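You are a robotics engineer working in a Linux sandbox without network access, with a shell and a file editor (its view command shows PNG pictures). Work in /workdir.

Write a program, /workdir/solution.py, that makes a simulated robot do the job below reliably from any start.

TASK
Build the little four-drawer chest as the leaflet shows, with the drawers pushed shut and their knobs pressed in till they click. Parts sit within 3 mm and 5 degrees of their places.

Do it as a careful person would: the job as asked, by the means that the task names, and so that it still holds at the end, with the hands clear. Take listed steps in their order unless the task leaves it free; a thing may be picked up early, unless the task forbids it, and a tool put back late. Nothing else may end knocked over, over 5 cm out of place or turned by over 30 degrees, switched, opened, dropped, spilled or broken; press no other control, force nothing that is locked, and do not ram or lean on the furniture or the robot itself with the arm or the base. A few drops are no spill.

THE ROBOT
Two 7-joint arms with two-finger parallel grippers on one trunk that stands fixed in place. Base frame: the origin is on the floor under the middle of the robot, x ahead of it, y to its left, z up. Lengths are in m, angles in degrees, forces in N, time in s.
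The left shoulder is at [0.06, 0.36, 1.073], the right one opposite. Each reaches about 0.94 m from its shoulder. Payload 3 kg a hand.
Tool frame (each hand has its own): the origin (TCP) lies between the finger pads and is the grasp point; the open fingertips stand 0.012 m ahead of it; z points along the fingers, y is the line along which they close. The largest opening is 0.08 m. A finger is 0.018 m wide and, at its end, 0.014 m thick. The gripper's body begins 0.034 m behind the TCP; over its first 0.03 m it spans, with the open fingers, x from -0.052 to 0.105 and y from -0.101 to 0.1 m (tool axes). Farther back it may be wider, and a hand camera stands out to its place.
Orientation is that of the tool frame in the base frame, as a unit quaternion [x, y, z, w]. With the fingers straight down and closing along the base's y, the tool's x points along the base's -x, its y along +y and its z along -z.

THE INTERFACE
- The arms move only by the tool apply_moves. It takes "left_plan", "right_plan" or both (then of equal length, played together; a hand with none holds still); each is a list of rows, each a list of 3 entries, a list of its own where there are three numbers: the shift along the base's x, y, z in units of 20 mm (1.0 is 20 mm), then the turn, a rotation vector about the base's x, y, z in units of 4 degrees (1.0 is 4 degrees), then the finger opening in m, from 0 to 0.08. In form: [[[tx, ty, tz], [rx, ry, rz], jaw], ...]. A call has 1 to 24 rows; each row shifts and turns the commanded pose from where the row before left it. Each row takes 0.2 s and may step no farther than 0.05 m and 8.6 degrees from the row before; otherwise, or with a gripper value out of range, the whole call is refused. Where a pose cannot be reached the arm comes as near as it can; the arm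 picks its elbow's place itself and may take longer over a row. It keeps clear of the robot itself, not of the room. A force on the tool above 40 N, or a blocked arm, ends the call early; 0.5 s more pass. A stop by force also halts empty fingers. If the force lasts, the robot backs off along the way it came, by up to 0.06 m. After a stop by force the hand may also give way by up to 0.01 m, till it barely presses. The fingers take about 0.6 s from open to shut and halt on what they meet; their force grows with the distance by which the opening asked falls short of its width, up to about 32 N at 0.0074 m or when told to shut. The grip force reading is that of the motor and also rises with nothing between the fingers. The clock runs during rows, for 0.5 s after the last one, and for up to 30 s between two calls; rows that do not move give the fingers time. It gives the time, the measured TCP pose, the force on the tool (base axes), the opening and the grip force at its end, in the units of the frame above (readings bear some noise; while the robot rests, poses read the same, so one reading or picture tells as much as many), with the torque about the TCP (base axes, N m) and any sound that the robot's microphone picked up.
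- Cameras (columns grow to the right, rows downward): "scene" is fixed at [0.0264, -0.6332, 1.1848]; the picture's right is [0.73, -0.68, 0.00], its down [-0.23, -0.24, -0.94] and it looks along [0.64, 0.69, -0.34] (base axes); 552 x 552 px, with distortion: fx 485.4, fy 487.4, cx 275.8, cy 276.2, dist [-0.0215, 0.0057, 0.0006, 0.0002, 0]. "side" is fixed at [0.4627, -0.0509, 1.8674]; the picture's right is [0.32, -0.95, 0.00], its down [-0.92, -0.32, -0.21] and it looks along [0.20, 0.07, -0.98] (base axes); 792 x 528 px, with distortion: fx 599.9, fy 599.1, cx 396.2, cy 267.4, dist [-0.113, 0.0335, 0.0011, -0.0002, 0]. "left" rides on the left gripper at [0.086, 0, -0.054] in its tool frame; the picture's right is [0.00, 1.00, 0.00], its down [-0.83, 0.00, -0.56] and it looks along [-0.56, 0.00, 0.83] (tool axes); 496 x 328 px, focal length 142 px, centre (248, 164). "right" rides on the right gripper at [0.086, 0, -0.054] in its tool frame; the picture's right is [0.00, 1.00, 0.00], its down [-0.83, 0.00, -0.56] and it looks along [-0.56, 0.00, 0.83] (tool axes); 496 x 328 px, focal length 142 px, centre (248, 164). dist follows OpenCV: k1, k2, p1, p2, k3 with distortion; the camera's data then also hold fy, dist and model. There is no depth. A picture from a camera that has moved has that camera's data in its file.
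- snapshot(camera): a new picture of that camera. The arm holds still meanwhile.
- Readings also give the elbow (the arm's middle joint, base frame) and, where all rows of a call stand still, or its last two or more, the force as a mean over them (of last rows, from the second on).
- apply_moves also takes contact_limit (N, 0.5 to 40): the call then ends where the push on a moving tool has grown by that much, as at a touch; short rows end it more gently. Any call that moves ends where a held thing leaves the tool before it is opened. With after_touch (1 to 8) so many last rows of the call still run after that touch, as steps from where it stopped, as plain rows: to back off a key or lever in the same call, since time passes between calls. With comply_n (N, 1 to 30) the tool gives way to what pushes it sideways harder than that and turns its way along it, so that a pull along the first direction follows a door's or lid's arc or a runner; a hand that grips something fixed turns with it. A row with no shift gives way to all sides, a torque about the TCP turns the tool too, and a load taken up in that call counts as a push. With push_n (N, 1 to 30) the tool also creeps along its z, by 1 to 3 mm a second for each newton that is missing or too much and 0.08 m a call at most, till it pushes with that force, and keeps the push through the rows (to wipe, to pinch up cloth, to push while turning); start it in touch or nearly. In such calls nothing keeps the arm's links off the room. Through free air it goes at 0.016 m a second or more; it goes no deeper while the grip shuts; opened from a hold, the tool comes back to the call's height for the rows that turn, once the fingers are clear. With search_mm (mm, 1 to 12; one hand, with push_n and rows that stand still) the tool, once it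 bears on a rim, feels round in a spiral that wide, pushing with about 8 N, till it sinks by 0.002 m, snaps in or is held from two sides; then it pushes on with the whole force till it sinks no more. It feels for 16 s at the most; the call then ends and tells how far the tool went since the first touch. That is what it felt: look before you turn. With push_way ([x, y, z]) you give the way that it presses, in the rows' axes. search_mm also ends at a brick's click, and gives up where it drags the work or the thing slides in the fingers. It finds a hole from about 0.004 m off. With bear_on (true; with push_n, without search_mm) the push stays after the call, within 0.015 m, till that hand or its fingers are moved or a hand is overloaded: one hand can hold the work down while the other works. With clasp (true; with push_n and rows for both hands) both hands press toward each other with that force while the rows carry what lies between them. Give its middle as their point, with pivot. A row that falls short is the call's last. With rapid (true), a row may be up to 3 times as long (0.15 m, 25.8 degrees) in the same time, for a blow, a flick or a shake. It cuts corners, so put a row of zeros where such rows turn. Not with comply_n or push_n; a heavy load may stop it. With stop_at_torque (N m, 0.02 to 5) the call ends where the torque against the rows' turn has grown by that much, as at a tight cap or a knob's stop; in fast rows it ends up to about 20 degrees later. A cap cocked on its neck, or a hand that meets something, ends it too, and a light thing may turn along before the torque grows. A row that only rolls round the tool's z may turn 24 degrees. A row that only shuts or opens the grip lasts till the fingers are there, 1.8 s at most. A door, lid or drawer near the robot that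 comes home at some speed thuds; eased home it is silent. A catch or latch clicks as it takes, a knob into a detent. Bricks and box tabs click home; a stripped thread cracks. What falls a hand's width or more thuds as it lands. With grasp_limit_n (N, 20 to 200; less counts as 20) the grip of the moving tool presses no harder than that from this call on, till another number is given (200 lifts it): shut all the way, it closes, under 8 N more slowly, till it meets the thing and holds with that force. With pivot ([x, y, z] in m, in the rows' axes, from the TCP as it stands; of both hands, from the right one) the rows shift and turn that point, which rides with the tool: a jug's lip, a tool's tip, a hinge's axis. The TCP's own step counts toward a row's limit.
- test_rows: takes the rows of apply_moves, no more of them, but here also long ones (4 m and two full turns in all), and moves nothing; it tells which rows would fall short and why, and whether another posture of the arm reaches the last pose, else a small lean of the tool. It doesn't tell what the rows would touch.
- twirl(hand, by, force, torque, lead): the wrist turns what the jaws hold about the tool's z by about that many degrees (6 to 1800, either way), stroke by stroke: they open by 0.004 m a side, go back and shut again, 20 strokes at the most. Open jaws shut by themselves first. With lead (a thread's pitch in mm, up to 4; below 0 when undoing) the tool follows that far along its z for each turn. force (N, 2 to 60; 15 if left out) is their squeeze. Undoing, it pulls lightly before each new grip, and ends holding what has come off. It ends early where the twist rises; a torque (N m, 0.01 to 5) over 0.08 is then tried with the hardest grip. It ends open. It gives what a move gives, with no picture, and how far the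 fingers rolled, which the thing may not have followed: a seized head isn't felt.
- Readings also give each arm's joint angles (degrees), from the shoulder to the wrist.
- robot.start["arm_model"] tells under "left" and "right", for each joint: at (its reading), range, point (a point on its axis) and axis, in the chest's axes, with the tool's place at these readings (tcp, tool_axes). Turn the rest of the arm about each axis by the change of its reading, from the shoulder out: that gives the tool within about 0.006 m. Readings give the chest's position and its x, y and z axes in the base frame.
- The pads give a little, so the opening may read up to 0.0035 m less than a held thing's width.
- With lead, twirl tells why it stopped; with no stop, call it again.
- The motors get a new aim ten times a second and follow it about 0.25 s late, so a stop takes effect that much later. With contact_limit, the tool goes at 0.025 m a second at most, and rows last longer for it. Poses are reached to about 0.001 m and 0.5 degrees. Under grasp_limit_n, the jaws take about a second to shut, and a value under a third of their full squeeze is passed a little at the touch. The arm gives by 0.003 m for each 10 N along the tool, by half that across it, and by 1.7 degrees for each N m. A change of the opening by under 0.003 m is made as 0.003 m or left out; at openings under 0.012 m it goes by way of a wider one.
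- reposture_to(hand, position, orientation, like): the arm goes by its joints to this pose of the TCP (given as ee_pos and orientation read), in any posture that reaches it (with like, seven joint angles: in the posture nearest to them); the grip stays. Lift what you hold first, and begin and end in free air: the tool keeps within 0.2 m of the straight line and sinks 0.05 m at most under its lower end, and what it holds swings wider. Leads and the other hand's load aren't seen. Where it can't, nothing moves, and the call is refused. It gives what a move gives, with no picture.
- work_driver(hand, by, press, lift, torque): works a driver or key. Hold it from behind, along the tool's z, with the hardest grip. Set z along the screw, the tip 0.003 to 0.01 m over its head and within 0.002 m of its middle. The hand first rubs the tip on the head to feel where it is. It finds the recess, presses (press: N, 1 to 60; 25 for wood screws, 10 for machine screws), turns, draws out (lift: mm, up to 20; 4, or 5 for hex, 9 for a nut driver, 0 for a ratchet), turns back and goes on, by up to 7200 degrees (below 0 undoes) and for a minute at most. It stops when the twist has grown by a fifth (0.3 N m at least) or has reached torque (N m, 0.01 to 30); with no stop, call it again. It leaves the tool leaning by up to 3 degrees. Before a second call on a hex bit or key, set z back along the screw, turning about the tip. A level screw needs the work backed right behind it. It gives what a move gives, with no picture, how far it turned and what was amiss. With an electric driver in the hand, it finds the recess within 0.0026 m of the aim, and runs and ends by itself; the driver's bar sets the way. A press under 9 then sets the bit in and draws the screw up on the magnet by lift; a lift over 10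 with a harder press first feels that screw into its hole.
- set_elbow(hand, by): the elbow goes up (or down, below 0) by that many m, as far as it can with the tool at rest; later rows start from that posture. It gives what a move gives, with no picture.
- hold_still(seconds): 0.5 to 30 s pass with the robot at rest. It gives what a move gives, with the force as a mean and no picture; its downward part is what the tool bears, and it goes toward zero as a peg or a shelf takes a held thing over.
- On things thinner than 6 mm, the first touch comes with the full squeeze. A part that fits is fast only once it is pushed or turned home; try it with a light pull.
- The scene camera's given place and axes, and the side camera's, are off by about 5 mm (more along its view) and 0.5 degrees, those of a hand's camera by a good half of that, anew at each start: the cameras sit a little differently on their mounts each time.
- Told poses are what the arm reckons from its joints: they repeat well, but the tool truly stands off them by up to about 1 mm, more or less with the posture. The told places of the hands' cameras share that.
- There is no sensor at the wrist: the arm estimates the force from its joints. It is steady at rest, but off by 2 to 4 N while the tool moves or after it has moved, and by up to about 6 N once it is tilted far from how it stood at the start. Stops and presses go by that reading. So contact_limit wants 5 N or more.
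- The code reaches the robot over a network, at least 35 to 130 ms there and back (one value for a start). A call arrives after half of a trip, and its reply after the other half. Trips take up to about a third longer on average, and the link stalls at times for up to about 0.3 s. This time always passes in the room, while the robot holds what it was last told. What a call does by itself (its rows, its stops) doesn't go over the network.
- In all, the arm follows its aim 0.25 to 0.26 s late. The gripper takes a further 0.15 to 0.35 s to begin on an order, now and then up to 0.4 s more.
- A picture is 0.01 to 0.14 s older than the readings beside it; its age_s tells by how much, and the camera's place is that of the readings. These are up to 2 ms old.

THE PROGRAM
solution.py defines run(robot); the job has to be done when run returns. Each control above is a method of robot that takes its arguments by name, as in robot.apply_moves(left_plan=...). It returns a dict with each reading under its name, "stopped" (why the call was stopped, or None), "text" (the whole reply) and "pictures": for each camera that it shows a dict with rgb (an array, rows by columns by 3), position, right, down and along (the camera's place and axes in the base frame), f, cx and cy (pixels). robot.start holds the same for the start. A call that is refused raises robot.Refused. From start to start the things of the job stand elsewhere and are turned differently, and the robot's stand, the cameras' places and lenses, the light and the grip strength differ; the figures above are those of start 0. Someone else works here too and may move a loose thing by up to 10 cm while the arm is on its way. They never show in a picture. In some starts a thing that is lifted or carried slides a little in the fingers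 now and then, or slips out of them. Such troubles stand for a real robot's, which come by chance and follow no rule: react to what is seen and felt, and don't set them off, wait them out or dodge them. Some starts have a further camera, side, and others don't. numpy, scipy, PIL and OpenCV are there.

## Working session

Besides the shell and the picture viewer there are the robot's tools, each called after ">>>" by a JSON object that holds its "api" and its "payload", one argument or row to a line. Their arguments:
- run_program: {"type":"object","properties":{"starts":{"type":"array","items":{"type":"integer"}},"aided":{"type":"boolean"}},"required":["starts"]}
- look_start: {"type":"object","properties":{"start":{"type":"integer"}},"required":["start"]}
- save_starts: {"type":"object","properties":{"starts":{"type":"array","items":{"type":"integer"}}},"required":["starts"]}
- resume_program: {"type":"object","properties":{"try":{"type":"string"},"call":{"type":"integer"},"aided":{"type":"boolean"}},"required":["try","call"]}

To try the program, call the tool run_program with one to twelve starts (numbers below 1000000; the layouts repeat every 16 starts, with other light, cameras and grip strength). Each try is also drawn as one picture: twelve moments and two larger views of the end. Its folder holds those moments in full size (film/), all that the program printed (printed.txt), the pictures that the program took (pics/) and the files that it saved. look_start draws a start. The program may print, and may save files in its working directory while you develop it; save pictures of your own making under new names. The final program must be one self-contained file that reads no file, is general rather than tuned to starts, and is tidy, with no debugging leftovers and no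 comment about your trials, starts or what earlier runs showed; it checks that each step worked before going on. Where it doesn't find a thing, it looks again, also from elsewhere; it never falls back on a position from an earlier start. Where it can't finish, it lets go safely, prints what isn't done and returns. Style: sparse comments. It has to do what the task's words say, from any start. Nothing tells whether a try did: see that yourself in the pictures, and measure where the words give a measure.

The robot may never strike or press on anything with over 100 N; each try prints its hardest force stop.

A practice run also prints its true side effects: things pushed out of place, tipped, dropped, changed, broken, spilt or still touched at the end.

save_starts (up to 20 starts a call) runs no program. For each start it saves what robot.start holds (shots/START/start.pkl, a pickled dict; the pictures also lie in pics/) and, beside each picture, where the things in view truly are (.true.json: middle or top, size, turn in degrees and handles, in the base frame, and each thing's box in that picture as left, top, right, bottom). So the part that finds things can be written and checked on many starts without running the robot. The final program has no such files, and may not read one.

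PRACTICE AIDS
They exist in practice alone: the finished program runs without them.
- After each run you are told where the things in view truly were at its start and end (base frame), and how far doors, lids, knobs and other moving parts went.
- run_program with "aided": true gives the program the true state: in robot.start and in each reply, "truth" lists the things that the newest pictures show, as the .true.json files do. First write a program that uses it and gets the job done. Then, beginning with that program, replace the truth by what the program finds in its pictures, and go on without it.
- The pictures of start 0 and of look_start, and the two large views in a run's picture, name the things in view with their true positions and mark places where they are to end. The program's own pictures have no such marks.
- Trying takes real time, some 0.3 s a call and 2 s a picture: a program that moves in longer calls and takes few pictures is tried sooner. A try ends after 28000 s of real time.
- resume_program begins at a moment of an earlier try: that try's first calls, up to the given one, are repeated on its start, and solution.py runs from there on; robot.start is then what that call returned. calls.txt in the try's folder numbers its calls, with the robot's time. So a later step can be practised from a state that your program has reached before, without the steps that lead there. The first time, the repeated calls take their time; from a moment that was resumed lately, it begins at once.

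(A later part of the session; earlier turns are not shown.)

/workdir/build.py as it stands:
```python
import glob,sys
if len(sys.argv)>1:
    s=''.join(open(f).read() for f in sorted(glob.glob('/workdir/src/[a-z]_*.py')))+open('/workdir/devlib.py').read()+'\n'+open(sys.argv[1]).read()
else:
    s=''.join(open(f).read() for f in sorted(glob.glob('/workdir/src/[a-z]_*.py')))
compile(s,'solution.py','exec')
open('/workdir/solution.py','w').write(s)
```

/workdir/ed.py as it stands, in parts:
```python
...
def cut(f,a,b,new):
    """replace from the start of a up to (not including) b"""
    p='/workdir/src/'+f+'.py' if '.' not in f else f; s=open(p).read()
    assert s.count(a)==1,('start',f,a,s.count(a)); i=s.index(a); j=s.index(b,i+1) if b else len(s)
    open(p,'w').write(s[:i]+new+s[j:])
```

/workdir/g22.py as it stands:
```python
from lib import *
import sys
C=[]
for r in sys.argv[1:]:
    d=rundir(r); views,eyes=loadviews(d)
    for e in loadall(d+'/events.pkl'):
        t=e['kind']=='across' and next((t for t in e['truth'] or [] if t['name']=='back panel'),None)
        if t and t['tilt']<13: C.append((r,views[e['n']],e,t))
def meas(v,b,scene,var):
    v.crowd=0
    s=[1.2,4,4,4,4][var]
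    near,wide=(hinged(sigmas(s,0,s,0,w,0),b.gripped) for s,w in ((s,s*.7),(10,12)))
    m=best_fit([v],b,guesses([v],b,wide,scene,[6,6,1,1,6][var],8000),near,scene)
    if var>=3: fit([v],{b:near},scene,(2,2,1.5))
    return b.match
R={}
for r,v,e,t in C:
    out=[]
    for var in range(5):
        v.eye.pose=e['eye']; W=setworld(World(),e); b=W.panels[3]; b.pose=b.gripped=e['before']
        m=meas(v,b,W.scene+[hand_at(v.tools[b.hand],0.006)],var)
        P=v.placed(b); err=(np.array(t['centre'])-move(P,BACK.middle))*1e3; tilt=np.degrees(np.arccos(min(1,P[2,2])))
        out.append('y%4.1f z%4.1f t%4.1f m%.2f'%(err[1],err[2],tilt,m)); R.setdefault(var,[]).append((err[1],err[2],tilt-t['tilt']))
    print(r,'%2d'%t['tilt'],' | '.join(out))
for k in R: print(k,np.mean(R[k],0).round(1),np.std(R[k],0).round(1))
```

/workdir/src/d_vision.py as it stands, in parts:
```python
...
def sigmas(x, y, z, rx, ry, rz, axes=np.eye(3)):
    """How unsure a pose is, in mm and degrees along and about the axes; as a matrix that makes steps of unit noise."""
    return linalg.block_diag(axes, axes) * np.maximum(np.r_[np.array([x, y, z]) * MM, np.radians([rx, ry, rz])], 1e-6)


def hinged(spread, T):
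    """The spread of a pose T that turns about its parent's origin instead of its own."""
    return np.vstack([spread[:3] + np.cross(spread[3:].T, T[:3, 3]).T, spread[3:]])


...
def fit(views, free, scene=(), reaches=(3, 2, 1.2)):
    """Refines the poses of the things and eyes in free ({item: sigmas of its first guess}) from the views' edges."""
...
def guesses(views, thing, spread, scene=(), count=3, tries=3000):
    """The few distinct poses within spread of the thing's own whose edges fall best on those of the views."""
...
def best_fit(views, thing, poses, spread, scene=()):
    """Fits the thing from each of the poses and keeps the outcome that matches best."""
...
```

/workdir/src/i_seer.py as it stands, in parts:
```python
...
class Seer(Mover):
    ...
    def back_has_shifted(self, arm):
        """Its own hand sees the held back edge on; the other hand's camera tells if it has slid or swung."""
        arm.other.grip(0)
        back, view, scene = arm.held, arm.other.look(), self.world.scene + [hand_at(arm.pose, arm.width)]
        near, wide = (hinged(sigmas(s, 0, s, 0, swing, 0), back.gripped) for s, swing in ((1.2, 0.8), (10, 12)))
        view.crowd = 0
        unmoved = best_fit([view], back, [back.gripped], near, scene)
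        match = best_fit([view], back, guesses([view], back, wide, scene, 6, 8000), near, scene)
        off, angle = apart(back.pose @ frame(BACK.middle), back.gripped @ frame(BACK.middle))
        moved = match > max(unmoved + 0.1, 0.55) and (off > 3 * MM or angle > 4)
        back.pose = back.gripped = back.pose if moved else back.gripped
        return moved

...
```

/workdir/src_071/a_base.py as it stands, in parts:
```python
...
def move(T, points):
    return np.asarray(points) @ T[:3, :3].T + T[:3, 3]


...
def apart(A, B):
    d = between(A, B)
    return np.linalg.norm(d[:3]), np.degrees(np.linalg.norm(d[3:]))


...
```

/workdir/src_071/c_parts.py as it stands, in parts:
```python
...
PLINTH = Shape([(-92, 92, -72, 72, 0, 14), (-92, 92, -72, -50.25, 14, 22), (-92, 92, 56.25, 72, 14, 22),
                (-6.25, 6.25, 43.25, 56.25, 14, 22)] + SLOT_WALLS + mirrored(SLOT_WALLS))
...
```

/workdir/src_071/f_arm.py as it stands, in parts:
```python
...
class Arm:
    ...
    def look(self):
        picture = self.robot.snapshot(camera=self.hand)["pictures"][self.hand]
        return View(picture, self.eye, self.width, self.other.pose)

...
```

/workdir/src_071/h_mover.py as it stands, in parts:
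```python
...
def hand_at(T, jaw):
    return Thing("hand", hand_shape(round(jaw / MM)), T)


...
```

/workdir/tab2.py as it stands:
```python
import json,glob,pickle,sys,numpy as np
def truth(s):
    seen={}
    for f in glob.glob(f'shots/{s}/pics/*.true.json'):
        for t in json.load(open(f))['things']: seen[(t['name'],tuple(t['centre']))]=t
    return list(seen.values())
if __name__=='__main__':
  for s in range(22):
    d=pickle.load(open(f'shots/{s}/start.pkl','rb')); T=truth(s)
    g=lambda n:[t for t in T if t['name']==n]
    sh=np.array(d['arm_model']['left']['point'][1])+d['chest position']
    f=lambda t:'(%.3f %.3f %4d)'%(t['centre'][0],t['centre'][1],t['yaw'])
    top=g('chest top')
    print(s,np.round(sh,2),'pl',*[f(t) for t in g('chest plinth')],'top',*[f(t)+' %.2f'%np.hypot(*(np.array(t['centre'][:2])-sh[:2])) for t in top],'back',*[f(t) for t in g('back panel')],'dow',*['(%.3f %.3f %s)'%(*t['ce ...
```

```bash
cd /workdir; export OMP_NUM_THREADS=1; python3 - <<'E'
s=open('g22.py').read()
a=s.index('def meas'); b=s.index('R={}')
s=s[:a]+'''def meas(v,b,scene,var):
    v=copy.copy(v); v.eye=copy.copy(v.eye); v.crowd=[0,0,2,0,2][var]
    c=next(t for t in scene if t.name=='plinth')
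    if var: fit([v],{v.eye:sigmas(0,0,0,.3,.3,.3) if var>2 else sigmas(2,2,2,0,0,0),c:sigmas(0,0,0,0,0,0)},scene)
    v.crowd=0
    near,wide=(hinged(sigmas(s,0,s,0,w,0),b.gripped) for s,w in ((3,2),(10,12)))
    return best_fit([v],b,guesses([v],b,wide,scene,4,8000),near,scene)
'''+s[b:]
s=s.replace("*1e3; tilt","*1e3-(np.array(next(u['centre'] for u in e['truth'] if 'plinth' in u['name']))-move(W.chest.pose,PLINTH.middle))*1e3; tilt")
open('g22.py','w').write(s)
E
python3 g22.py 071 072 074
```

```text
071  0 y 0.2 z-1.8 t 0.8 m0.78 | y-0.0 z-1.1 t 0.7 m0.78 | y-0.2 z-1.2 t 0.7 m0.78 | y-0.1 z-1.0 t 0.7 m0.77 | y-0.2 z-1.0 t 0.7 m0.77
071 10 y 1.3 z-0.7 t11.5 m0.73 | y 1.2 z 0.7 t12.3 m0.66 | y 0.2 z-0.6 t11.0 m0.70 | y 0.7 z 0.9 t12.2 m0.69 | y 0.2 z-0.4 t11.1 m0.69
072  0 y 0.9 z-3.0 t 1.7 m0.71 | y-0.4 z-1.7 t 1.1 m0.69 | y-1.2 z-1.0 t 2.3 m0.67 | y-0.1 z-0.7 t 2.7 m0.68 | y-1.5 z-0.8 t 2.3 m0.67
072  0 y 0.8 z-3.1 t 1.0 m0.65 | y 0.2 z-1.2 t 1.6 m0.65 | y-0.8 z-1.5 t 1.0 m0.63 | y-0.7 z-1.5 t 1.1 m0.64 | y-1.0 z-1.4 t 1.1 m0.63
072  0 y 1.1 z-4.4 t 0.6 m0.66 | y-0.2 z-2.2 t 0.5 m0.67 | y 0.5 z-1.7 t 0.2 m0.68 | y-0.1 z-2.2 t 0.4 m0.69 | y-0.3 z-2.1 t 0.5 m0.69
074 10 y 1.3 z-5.8 t 8.3 m0.73 | y 2.0 z-2.3 t11.6 m0.72 | y 2.0 z-2.2 t11.6 m0.71 | y 1.6 z-2.5 t11.3 m0.72 | y 1.0 z-3.7 t 9.4 m0.75
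074  9 y 0.7 z-2.2 t10.3 m0.71 | y 1.0 z-1.9 t 9.5 m0.70 | y 1.2 z-0.9 t10.4 m0.70 | y 2.6 z-0.3 t11.4 m0.71 | y 2.6 z-0.3 t11.4 m0.71
074  0 y 1.1 z-2.3 t 2.4 m0.75 | y 0.9 z-1.2 t 2.3 m0.75 | y 0.7 z-1.0 t 2.2 m0.75 | y 0.9 z-1.2 t 2.3 m0.75 | y 0.9 z-0.0 t 3.1 m0.73
074  2 y 3.0 z-3.3 t 2.2 m0.56 | y 0.9 z-1.7 t 2.0 m0.58 | y 0.5 z-2.8 t 2.4 m0.60 | y 1.0 z-1.4 t 2.4 m0.57 | y 2.2 z-1.5 t 1.2 m0.68
0 [ 1.2 -3.   0.9] [0.7 1.4 1.1]
1 [ 0.6 -1.4  1.2] [0.7 0.8 0.8]
2 [ 0.3 -1.4  1.2] [0.9 0.7 0.7]
3 [ 0.6 -1.1  1.5] [1.  1.  0.9]
4 [ 0.4 -1.2  1.1] [1.3 1.1 1.2]
```

```bash
cd /workdir; export OMP_NUM_THREADS=1; cat > /tmp/e.py <<'E'
from ed import *
cut('i_seer','''        back, view, scene = arm.held, arm.other.look(),''','''        off, angle = apart(back.pose @ frame''','''        back, view, scene = arm.held, arm.other.look(), self.world.scene + [hand_at(arm.pose, arm.width)]
        view.crowd, view.eye = 0, copy.copy(view.eye)
        fit([view], {view.eye: sigmas(2, 2, 2, 0, 0, 0), self.world.chest: sigmas(0, 0, 0, 0, 0, 0)}, scene)
        near, free, wide = (hinged(sigmas(s, 0, s, 0, a, 0), back.gripped) for s, a in ((1.2, 0.8), (3, 2), (10, 12)))
        unmoved = best_fit([view], back, [back.gripped], near, scene)
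        match = best_fit([view], back, guesses([view], back, wide, scene, 4, 8000), free, scene)
''')
E
python3 /tmp/e.py; awk 'length>120' src/*.py; cat src/d_visionb.py; cat x3.py; cat g10.py
```

```text
# ---------------------------------------------------------------- searching the bench

class Chart:
    """Views laid onto level planes over a stretch (x0, x1, y0, y1) of a frame."""

    def __init__(self, views, origin, stretch, cell=2 * MM, scene=()):
        self.views, self.origin, self.cell, self.scene = views, origin, cell, scene
        self.corner = np.array([stretch[0], stretch[2]])
        self.size = (int((stretch[1] - stretch[0]) / cell) // 4 * 4, int((stretch[3] - stretch[2]) / cell) // 4 * 4)
        self.layers = {}

    def points(self, cells, z):
        cells = np.reshape(cells, (-1, 2))
        return move(self.origin, np.c_[self.corner + cells * self.cell, np.full(len(cells), z)])

    def place(self, cell, z, yaw):
        return frame(self.points(cell, z)[0], self.origin[:3, :3]) @ turn("z", yaw)

    def laid(self, view, z, image=None):
        """The view's picture on the plane, and per cell a weight that grows with its sharpness."""
        c = move(inv(view.camera), self.points([(0, 1), (1, 0), (0, 0)], z))
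        lens = np.array([[view.f, 0, view.centre[0]], [0, view.f, view.centre[1]], [0, 0, 1]])
        picture = cv2.warpPerspective(view.rgb if image is None else image, lens @ (c - [c[2], c[2], 0 * c[2]]).T,
                                      self.size[::-1], flags=cv2.INTER_LINEAR | cv2.WARP_INVERSE_MAP)
        coarse = np.mgrid[1.5:self.size[0]:4, 1.5:self.size[1]:4].transpose(1, 2, 0)
        points = self.points(coarse, z)
        ray = view.camera[:3, 3] - points
        weight = view.sees(points, self.scene, 8) * (np.maximum(ray[:, 2], 0) / (ray ** 2).sum(1)) ** 3
        return picture, cv2.resize(weight.reshape(coarse.shape[:2]).astype(np.float32), self.size[::-1])

    def blend(self, z, feature, floor=10.0):
        total = count = 0
        for view in self.views:
            picture, weight = self.laid(view, z)
            total, count = total + feature(picture) * weight[..., None], count + weight[..., None]
        return total / (count + floor)

    def spectrum(self, z):
        level = int(round(z / (2 * MM)))
        if level not in self.layers:
            edges = cv2.GaussianBlur(self.blend(level * 2 * MM, edge_map), (0, 0), 0.7)
            self.layers[level] = fft.fft2(-edges[..., 0] + 1j * edges[..., 1], self.padded)
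        return self.layers[level]

    @property
    def padded(self):
        return tuple(fft.next_fast_len(n + 60) for n in self.size)

    def scan(self, shape, rest, yaws, lifts, count):
        """For each lift, the best places (score, pose) for a shape that lies as rest tells, by its upper edges."""
        eye = move(inv(rest), UP * 10)
        points, tangents, outward, _ = shape.outline(eye)
        keep = ~shape.hides(eye, points + 2e-4 * outward) & (np.abs(tangents @ rest[2, :3]) < 0.5)
        keep &= outward @ rest[2, :3] > -0.1
        points, normals = move(rest, points[keep]), tangents[keep] @ rest[:2, :3].T
        bins = np.round((points[:, 2] - points[:, 2].max()) / (7 * MM))
        groups = [bins == b for b in np.unique(bins) if (bins == b).mean() > 0.12]
        spots, angles = points[:, 0] + 1j * points[:, 1], -(normals[:, 0] + 1j * normals[:, 1]) ** 2
        layers = np.array([[self.spectrum(np.median(points[group, 2]) + lift) for lift in lifts] for group in groups])
        best, best_yaw = np.zeros((2, len(lifts), *self.size), np.float32)
        for yaw in yaws if groups else ():
            spin, product = np.exp(1j * np.radians(yaw)), 0
            for group, layer in zip(groups, layers):
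                cells, stamp = spots[group] * spin / self.cell, np.zeros(self.padded, np.complex64)
                np.add.at(stamp, (np.round(cells.real).astype(int), np.round(cells.imag).astype(int)),
                          angles[group] * spin ** 2)
                product = product + layer * fft.fft2(stamp).conj()
            score = fft.ifft2(product).real[:, :self.size[0], :self.size[1]] / float(np.sum(groups))
            best_yaw[score > best] = yaw
            best = np.maximum(best, score)
        return [(best[k, i, j], self.place((i, j), lift, best_yaw[k, i, j]) @ rest)
                for k, lift in enumerate(lifts) for i, j in peaks(best[k], 9, count)]


def peaks(score, width, count):
    cells = np.argwhere((score == ndimage.maximum_filter(score, width)) & (score > 0))
    return cells[np.argsort(-score[tuple(cells.T)])[:count]]


def greenness(rgb):
    r, g, b = np.log(cv2.GaussianBlur(rgb, (0, 0), 0.8) + 5).transpose(2, 0, 1)
    signs = [(2 * g - r - b - 0.1) / 0.12, (g - r + 0.04) / 0.06, (g - b) / 0.04, (g - 3.6) / 0.3]
    return np.clip(np.min(signs, 0), 0, 1)[..., None]


def paleness(rgb):
    r, _, b = np.log(cv2.GaussianBlur(rgb, (0, 0), 1) + 15).transpose(2, 0, 1)
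    disc = cv2.getStructuringElement(cv2.MORPH_ELLIPSE, (9, 9))
    warmer, lighter = (cv2.morphologyEx(x, cv2.MORPH_TOPHAT, disc) for x in (r - b, r))
    return (np.clip(warmer + 0.25 * lighter, 0, 0.25) * np.clip((0.75 - r + b) / 0.2, 0, 1))[..., None]


def glint(rgb):
    red = np.log(cv2.GaussianBlur(rgb[..., 0], (0, 0), 0.7) + 15)
    disc = cv2.getStructuringElement(cv2.MORPH_ELLIPSE, (7, 7))
    return np.clip(cv2.morphologyEx(red, cv2.MORPH_TOPHAT, disc), 0, 0.7)[..., None]


def brassiness(rgb):
    r, g, b = np.log(cv2.GaussianBlur(rgb, (0, 0), 1) + 15).transpose(2, 0, 1)
    return (np.clip(2 * g - r - b - 0.05, 0, 0.25) * np.clip((r - g) / 0.04, 0, 1))[..., None]


def tones(rgb):
    """Colours as bins of brightness, warmth and greenness."""
    r, g, b = np.moveaxis(np.log(np.maximum(rgb, 0) + 8), -1, 0)
    bins = [(g - 2) / 0.2, (r - b + 0.4) / 0.06, (2 * g - r - b + 0.4) / 0.04]
    return np.ravel_multi_index(np.array(bins, int), (24, 24, 24), mode="clip")


def palette(views, thing, others):
    """For each tone, how surely it belongs to the thing."""
    def shares(colours):
        counts = np.bincount(tones(np.vstack(colours)), minlength=24 ** 3).reshape(24, 24, 24).astype(np.float32)
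        return ndimage.gaussian_filter(counts, (1.5, 1, 1)).ravel() / (counts.sum() + 1)

    points = move(thing.pose, thing.shape.core)
    own = shares([view.sample(view.project(points)[None])[0][view.sees(points, others)] for view in views])
    return own / (own + shares([view.rgb[:BODY_ROW:3, ::3].reshape(-1, 3) for view in views]) + 1e-5)


def tinted(view, colours, others, level):
    """The view with a picture of where it shows these colours; it counts less where others stand above the level."""
    rows, columns, _ = view.rgb.shape
    pixels = np.mgrid[0.5:rows:2, 0.5:columns:2][::-1].reshape(2, -1).T
    free = view.sees(view.onto_level(pixels, level), others).reshape(-1, (columns + 1) // 2).astype(np.float32)
    view = copy.copy(view)
    view.rgb = np.minimum(colours[tones(view.rgb)], 0.4 + cv2.erode(cv2.resize(free, (columns, rows)), np.ones((5, 5))))
    return view


def tumbles(chart, shape, last):
    """Poses, the best first, at which the shape fills the room where the chart's views show something."""
    rng, T = np.random.default_rng(0), inv(chart.origin) @ last @ frame(shape.middle)
    volume = np.dstack([chart.blend(z, np.atleast_3d) for z in np.arange(0.5, 42) * chart.cell])
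    corner, rim = np.r_[chart.corner, chart.cell / 2], rng.choice(len(shape.points), 60)
    inner, outer = (shape.points[rim] + d * shape.outward[rim] for d in (-0.002, 0.005))
    probes, weights = np.vstack([shape.core[:40], inner, outer]) - shape.middle, np.repeat([6, -7], [100, 60])

    def merit(x):
        placed = probes @ (Rotation.from_rotvec(x[:, 3:]).as_matrix() @ T[:3, :3]).transpose(0, 2, 1) + x[:, None, :3]
        return weights @ ndimage.map_coordinates(volume, ((placed - corner) / chart.cell).T, order=1)

    spots = np.argwhere(volume >= 0) * chart.cell + corner
    odds = (volume[volume >= 0] + 0.01) ** 4 * np.exp(-np.linalg.norm(spots[:, :2] - T[:2, 3], axis=1) / 0.06)
    falls = np.c_[rng.laplace(0, 0.4, 40000), rng.uniform(-2, 2, 40000), rng.normal(0, 0.35, 40000)]
    turns = Rotation.from_euler("xyz", falls).as_rotvec() @ T[:3, :3].T
    x = np.c_[rng.choice(spots, len(falls), p=odds / odds.sum()), turns]
    x = x[np.argsort(-merit(x))[:300]]
    score = merit(x)
    for size in np.geomspace(0.01, 0.001, 250):
        trial = x + rng.normal(0, size, x.shape) * (1, 1, 1, 15, 15, 15)
        better = merit(trial)
        x[better > score], score = trial[better > score], np.maximum(score, better)
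    while score.max() > 0:
        best = x[score.argmax()]
        score[np.linalg.norm(x[:, :3] - best[:3], axis=1) < 0.008] = 0
        yield chart.origin @ nudged(frame(R=T[:3, :3]), best) @ frame(-shape.middle)


def find_mat(views, z):
    """The frame at the middle of the mat's front edge, x pointing into the bench; None if no mat shows."""
    chart = Chart(views, np.eye(4), (-0.1, 1.3, -1.1, 1.1), 5 * MM)
    green = ndimage.binary_opening(chart.blend(z, greenness, 0.3)[..., 0] > 0.5)
    labels, _ = ndimage.label(ndimage.binary_dilation(green, iterations=5))
    sizes = np.bincount(labels[green], minlength=1)
    if sizes.max() * chart.cell ** 2 < 0.01:
        return None
    points = chart.points(np.argwhere(green & (labels == sizes.argmax())), z)
    bearing, options = np.degrees(np.arctan2(*points.mean(0)[1::-1])), []
    for yaw in bearing + np.arange(-40, 40.1, 0.5):
        x, y, _ = move(turn("z", -yaw), points).T
        front = np.percentile(x, 0.3)
        middle = np.percentile(y, [1, 99]).mean()
        near_front = np.exp((front - np.maximum(x, front)) / 0.02).sum()
        options.append((near_front, turn("z", yaw) @ frame((front, middle, z))))
    return max(options, key=lambda o: o[0])[1]


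def bench_height(views, mat):
    """The level at which the views agree best on the mat's outline."""
    chart = Chart(views, mat, (-0.2, 0.5, -0.4, 0.4), 4 * MM)
    outlines = [greenness(view.rgb)[..., 0] for view in views]
    levels, scores = np.arange(-0.15, 0.15, 4 * MM), []
    for z in levels:
        laid = [chart.laid(view, z, outline) for view, outline in zip(views, outlines)]
        maps = np.array([(g - cv2.GaussianBlur(g, (0, 0), 2)) * (w > 1) for g, w in laid])
        scores.append((maps.sum(0) ** 2).sum() / ((maps ** 2).sum() + 1e-6))
    return mat[2, 3] + levels[np.argmax(scores)]
import time, traceback
def note(x):
    with open('trace.txt','a') as f: f.write('# %s\n'%x)
_attempt=Job.attempt
def _att(self,step,*a):
    note('# '+step.__name__)
    _attempt(self,step,*a)
    print('%s%.0f'%(step.__name__[4:7],self.arms[0].state['time_s']),end=' ')
Job.attempt=_att
_T=Trouble.__init__
def _t(self,m,*a):
    _T(self,m,*a); note('TROUBLE '+m); job=_JOB[0]; W=job.world
    e=dict(msg=m,state={k:v for k,v in job.arms[0].state.items() if k!='pictures'},bench=W.bench.pose,leaflet=(W.leaflet.shape.boxes,W.leaflet.pose),rack=W.rack.pose,board=W.board.pose,
           parts=[(p.pose,p.hand,p.fitted,p.seat) for p in W.parts],station=job.station,steadying=job.steadying and job.steadying.hand,eyes=[a.eye.pose for a in job.arms],jaws=[a.jaw for a in job.arms],nviews=_N[0])
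    with open('troubles.pkl','ab') as f: pickle.dump(e,f)
_JOB=[None]; _J=Job.__init__
def _j(self,r): _J(self,r); _JOB[0]=self
Job.__init__=_j
Trouble.__init__=_t
def _event(job,kind,view,thing,before):
    W=job.world
    e=dict(kind=kind,n=view.n,i=W.parts.index(thing),before=before,after=thing.pose,match=thing.match,eye=view.eye.pose,rack=W.rack.pose,board=W.board.pose,
           parts=[(p.pose,p.hand,p.fitted,p.seat) for p in W.parts],truth=view.truth,t=job.arms[0].state['time_s'])
    with open('events.pkl','ab') as f: pickle.dump(e,f)
def _err(view,thing):
    if not view.truth: return ''
    c=move(view.placed(thing),(PLINTH if thing.name=='plinth' else thing.shape).middle)
    d=min((np.array(t['centre'])-c for t in view.truth if 'centre' in t and (thing.name.split()[0] in t['name'])),key=np.linalg.norm,default=np.ones(3))
    return ' TRUE%s'%np.round(d*1e3,1)
_sight=Seer.sight
def _s(self,view,thing,*a,**k):
    b=thing.pose
    try: d=_sight(self,view,thing,*a,**k)
    finally:
        note('sight v%d %s m%.2f %s%s'%(view.n,thing.name,thing.match,show(thing.pose),_err(view,thing))); _event(self,'sight',view,thing,b)
    return d
Seer.sight=_s
_sd=Seer.sight_dowel
def _s3(self,arm,dowel,here):
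    b=dowel.pose
    try: _sd(self,arm,dowel,here)
    finally:
        view=_V[0]; note('sight v%d dowel m%.2f %s%s'%(view.n,dowel.match,show(dowel.pose),_err(view,dowel))); _event(self,'sight',view,dowel,b)
Seer.sight_dowel=_s3; _V=[None]
_sh=Seer.sight_held
def _s2(self,view,part):
    b=part.pose; _sh(self,view,part); arm=self.arms[HANDS.index(part.hand)]
    note('held v%d %s m%.2f off %s%s'%(view.n,part.name,part.match,show(arm.grip_used.pose@part.pose),_err(view,part))); _event(self,'held',view,part,b)
Seer.sight_held=_s2
_V2=View.__init__; _N=[0]; _TRUTH=[None]
def _num(self,*a,**k):
    _V2(self,*a,**k); self.n=_N[0]; _N[0]+=1; self.truth=_TRUTH[0]; _V[0]=self
View.__init__=_num
_cf=Arm.can_follow
def _c(self,*poses):
    chain=(self.aim,)+poses; rows=[self.row(between(A,B)) for A,B in zip(chain,poses)]
    try: text=self.robot.test_rows(**{self.hand+'_plan':rows})['text']
    except self.robot.Refused as e: note('refused %s'%e); return False
    if 'fall short' in text: note('test %s n%d %s'%(self.hand[0],len(rows),text[:110].replace('\n',' ')))
    return 'fall short' not in text
Arm.can_follow=_c
_ro=Mover.route
def _r(self,arm,B,*a):
    w=_ro(self,arm,B,*a)
    if w is None: note('noroute %s %s'%(arm.hand[0],show(B)))
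    return w
Mover.route=_r
_run=run
def run(robot):
    class Spy:
        def __getattr__(s,k): return getattr(robot,k)
        def snapshot(s,**k):
            r=robot.snapshot(**k); _TRUTH[0]=r.get('truth'); return r
    try: _run(Spy())
    except Exception: print(traceback.format_exc()[-900:])

# a deliberate drop of the middle panel, leaning, to practise the recovery
_lower=Handler.lower; _done=[]
def _drop(self,arm,seat,depth,corner=None):
    part=arm.held; W=self.world; k=W.panels.index(part)
    if k!=2 or _done: return _lower(self,arm,seat,depth,corner)
    _done.append(1)
    P=raised(part.origin,0.03); arm.go(self.tool_for(arm,P)); P=P@mm(32,0,0)@turn('y',-22); arm.go(self.tool_for(arm,P))
    arm.held=None; part.pose,part.hand=arm.pose@part.pose,None; arm.grip(0.08); arm.shift(UP*0.05)
    raise Trouble('the middle panel slipped',part)
Handler.lower=_drop
def _b(self):
    self.attempt(self.find_bench); self.attempt(self.survey); self.choose_station(); self.attempt(self.bring_plinth)
    for panel in self.world.panels[:3]: self.attempt(self.fit_panel,panel)
Job.build=_b
import glob,re
n=0
for f in sorted(glob.glob('runs/0[3-9]*/trace.txt')):
    t=open(f).read()
    if '# # find_bench' not in t: continue
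    n+=1; L=t.split('\n'); p=open(f[:-9]+'printed.txt').read(); out=[]
    for i,l in enumerate(L):
        if 'slipped' in l and l.startswith('#'):
            prev=[x for x in L[:i] if x and x[0]!='#'][-1]
            out.append(l.split()[3][:6]+('(lift)' if re.search(r' n[12] ',prev) else '(carry)'))
    fail='Not finished' in p
    if out or fail: print(f[5:16],' '.join(out),'FAIL '+re.search('Not finished: (.*?) -',p)[1] if fail else 'ok')
print(n)
```

```bash
cd /workdir; python3 g10.py
```

```text
030_start17  FAIL no way to fit the dowel
030_start20 right(carry) ok
030_start24 right(carry) FAIL the dowel was not found
030_start26  FAIL the dowel was not found
033_start17  FAIL no way to hold the chest
033_start27 left(carry) FAIL the left side panel was not found
033_start31  FAIL the right side panel was not found
040_start33 drawer(carry) FAIL no way to take a drawer
040_start42 drawer(lift) FAIL the knob was not found
040_start44 dowel(carry) drawer(carry) ok
040_start47 dowel(carry) left(carry) FAIL the left side panel was not found
043_start43  FAIL the fingers met something on their way to the dowel
043_start49  FAIL no way to take a drawer
044_start39 knob(lift) FAIL the knob was not found
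044_start41 right(carry) right(carry) FAIL the right side panel was not found
044_start46  FAIL the drawer was not found
045_start48 top(carry) ok
045_start55  FAIL the plinth is not where it was
046_start55 right(carry) ok
046_start56 drawer(lift) drawer(carry) ok
046_start57  FAIL the knob is not where it was
047_start12  FAIL the fingers met something on their way to the back panel
048_start14 middle(carry) ok
048_start7/  FAIL the dowel was not found
049_start10 middle(carry) ok
049_start7/ middle(carry) ok
051_start66 top(carry) ok
051_start67  FAIL the dowel was not found
051_start68  FAIL the dowel was not found
051_start69  FAIL the dowel was not found
051_start70  FAIL no way to take a drawer
060_start68  FAIL no way to take a dowel
060_start69 drawer(lift) ok
060_start73 drawer(carry) ok
061_start68 left(carry) FAIL no way to fit the left side panel
061_start75 top(carry) drawer(lift) ok
063_start87  FAIL the knob does not click in
067_start92 right(carry) FAIL the right hand did not get to its place
71
```

```bash
cd /workdir; export OMP_NUM_THREADS=1; python3 build.py x0.py; timeout 500 python3 mock.py 0 2>&1 | tail -5
```

```text
  File "<string>", line 1861, in lower
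  File "<string>", line 1782, in align
  File "<string>", line 1769, in observe
  File "<string>", line 1555, in back_has_shifted
AttributeError: 'NoneType' object has no attribute 'eye'
```

```bash
cd /workdir; export OMP_NUM_THREADS=1; sed -n 60,120p mock.py
```

```text
        w.bench.pose=Rb@frame((0.595 if s.n%16 in EDGE else 0.545,y,0.74))
        w.leaflet.shape=Shape(np.array([((0.35 if s.n%16 in EDGE else 0.385)+0.3*z,0.6,-0.4,0.4,z,z+0.03) for z in np.arange(0,0.3,0.03)])/MM,step=12)
    def survey(s):
        s.views_from(SURVEY); w=s.world; L=layout(s.n); w.leaflet.pose=w.bench.pose
        for p in w.parts:
            if p.holder: p.pose=p.holder.pose@p.home
        w.chest.pose=L[PLINTH][0].pose; w.top.pose=L[TOP][0].pose
        ds=[frame(t.pose[:3,3]) for t in L[DOWEL]]
        if len(ds)<2: ds.append(w.rack.pose@mm(112,0,9))
        for d,T in zip(w.dowels,ds): d.pose=T
    def sight(s,*a,**k): return 0
    def search(s,p): pass
    def sight_held(s,v,p): p.match=1
    def choose_station(s):
        t=time.time(); super().choose_station(); X=inv(s.world.bench.pose)@s.station@inv(FACING); s.note('station(%.0f %.0f %.0f) %.1fs'%(X[0,3]*1e3,X[1,3]*1e3,yaw_of(X),time.time()-t))
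    def note(s,x): print(x,end=' ',flush=True)
    def grasp(s,arm,part,grip):
        s.note('%s:%s%s'%(arm.hand[0].upper(),part.name[:4],'*'*s.robot.rep)); s.robot.rep=0
        g=arm.grip
        def gg(j):
            s.robot.width={arm.hand:grip.width} if j==0 else {}; arm.grip=g; return g(j)
        arm.grip=gg; super().grasp(arm,part,grip)
    def release(s,arm,away): s.robot.width={}; super().release(arm,away)
    def tamp(s,*a): pass
    def strokes(s,path):
        s.note('stroke(%d)'%len(path)); return super().strokes(path)
    def set_down(s,*a): s.note("down"); super().set_down(*a)
    def steady_chest(s):
        if not s.steadying:
            super().steady_chest(); X=inv(s.world.chest.pose)@s.steadying.pose; s.note('hold(%.0f %.0f t%.0f)'%(X[0,3]*1e3,X[1,3]*1e3,np.degrees(np.arccos(min(1,-X[2,2])))))
Arm.look=lambda s:None
fit=locate=lambda *a,**k:None
import lib; lib.refine=lambda *a:1
import lib; lib.fit=lib.locate=fit; lib.misfit=lambda *a:0; World.slot_contrast=lambda *a:1
if __name__=='__main__':
  for n in map(int,sys.argv[1:]):
    t=time.time(); print('==',n,end=' '); f=Fake(n); j=MockJob(f); j.n=n
    try: j.build(); j.withdraw()
    except Trouble as e: print('TROUBLE',e,end=' ')
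    print('| sim %.0f real %.0f'%(f.t,time.time()-t))
```

```bash
cd /workdir; export OMP_NUM_THREADS=1; sed -i 's/^    def sight_held(s,v,p): p.match=1/&\n    def back_has_shifted(s,a): return False/' mock.py; timeout 500 python3 mock.py 0 2>&1 | tail -5
```

```text
== 0 station(135 21 0) 0.2s stroke(39) L:left L:righ L:midd L:back L:dowe L:dowe L:top hold(0 42 t0) R:draw R:draw R:draw R:draw down hold(-0 42 t0) R:draw R:knob R:knob R:knob R:knob down hold(-0 42 t0) R:knob | sim 665 real 14
```

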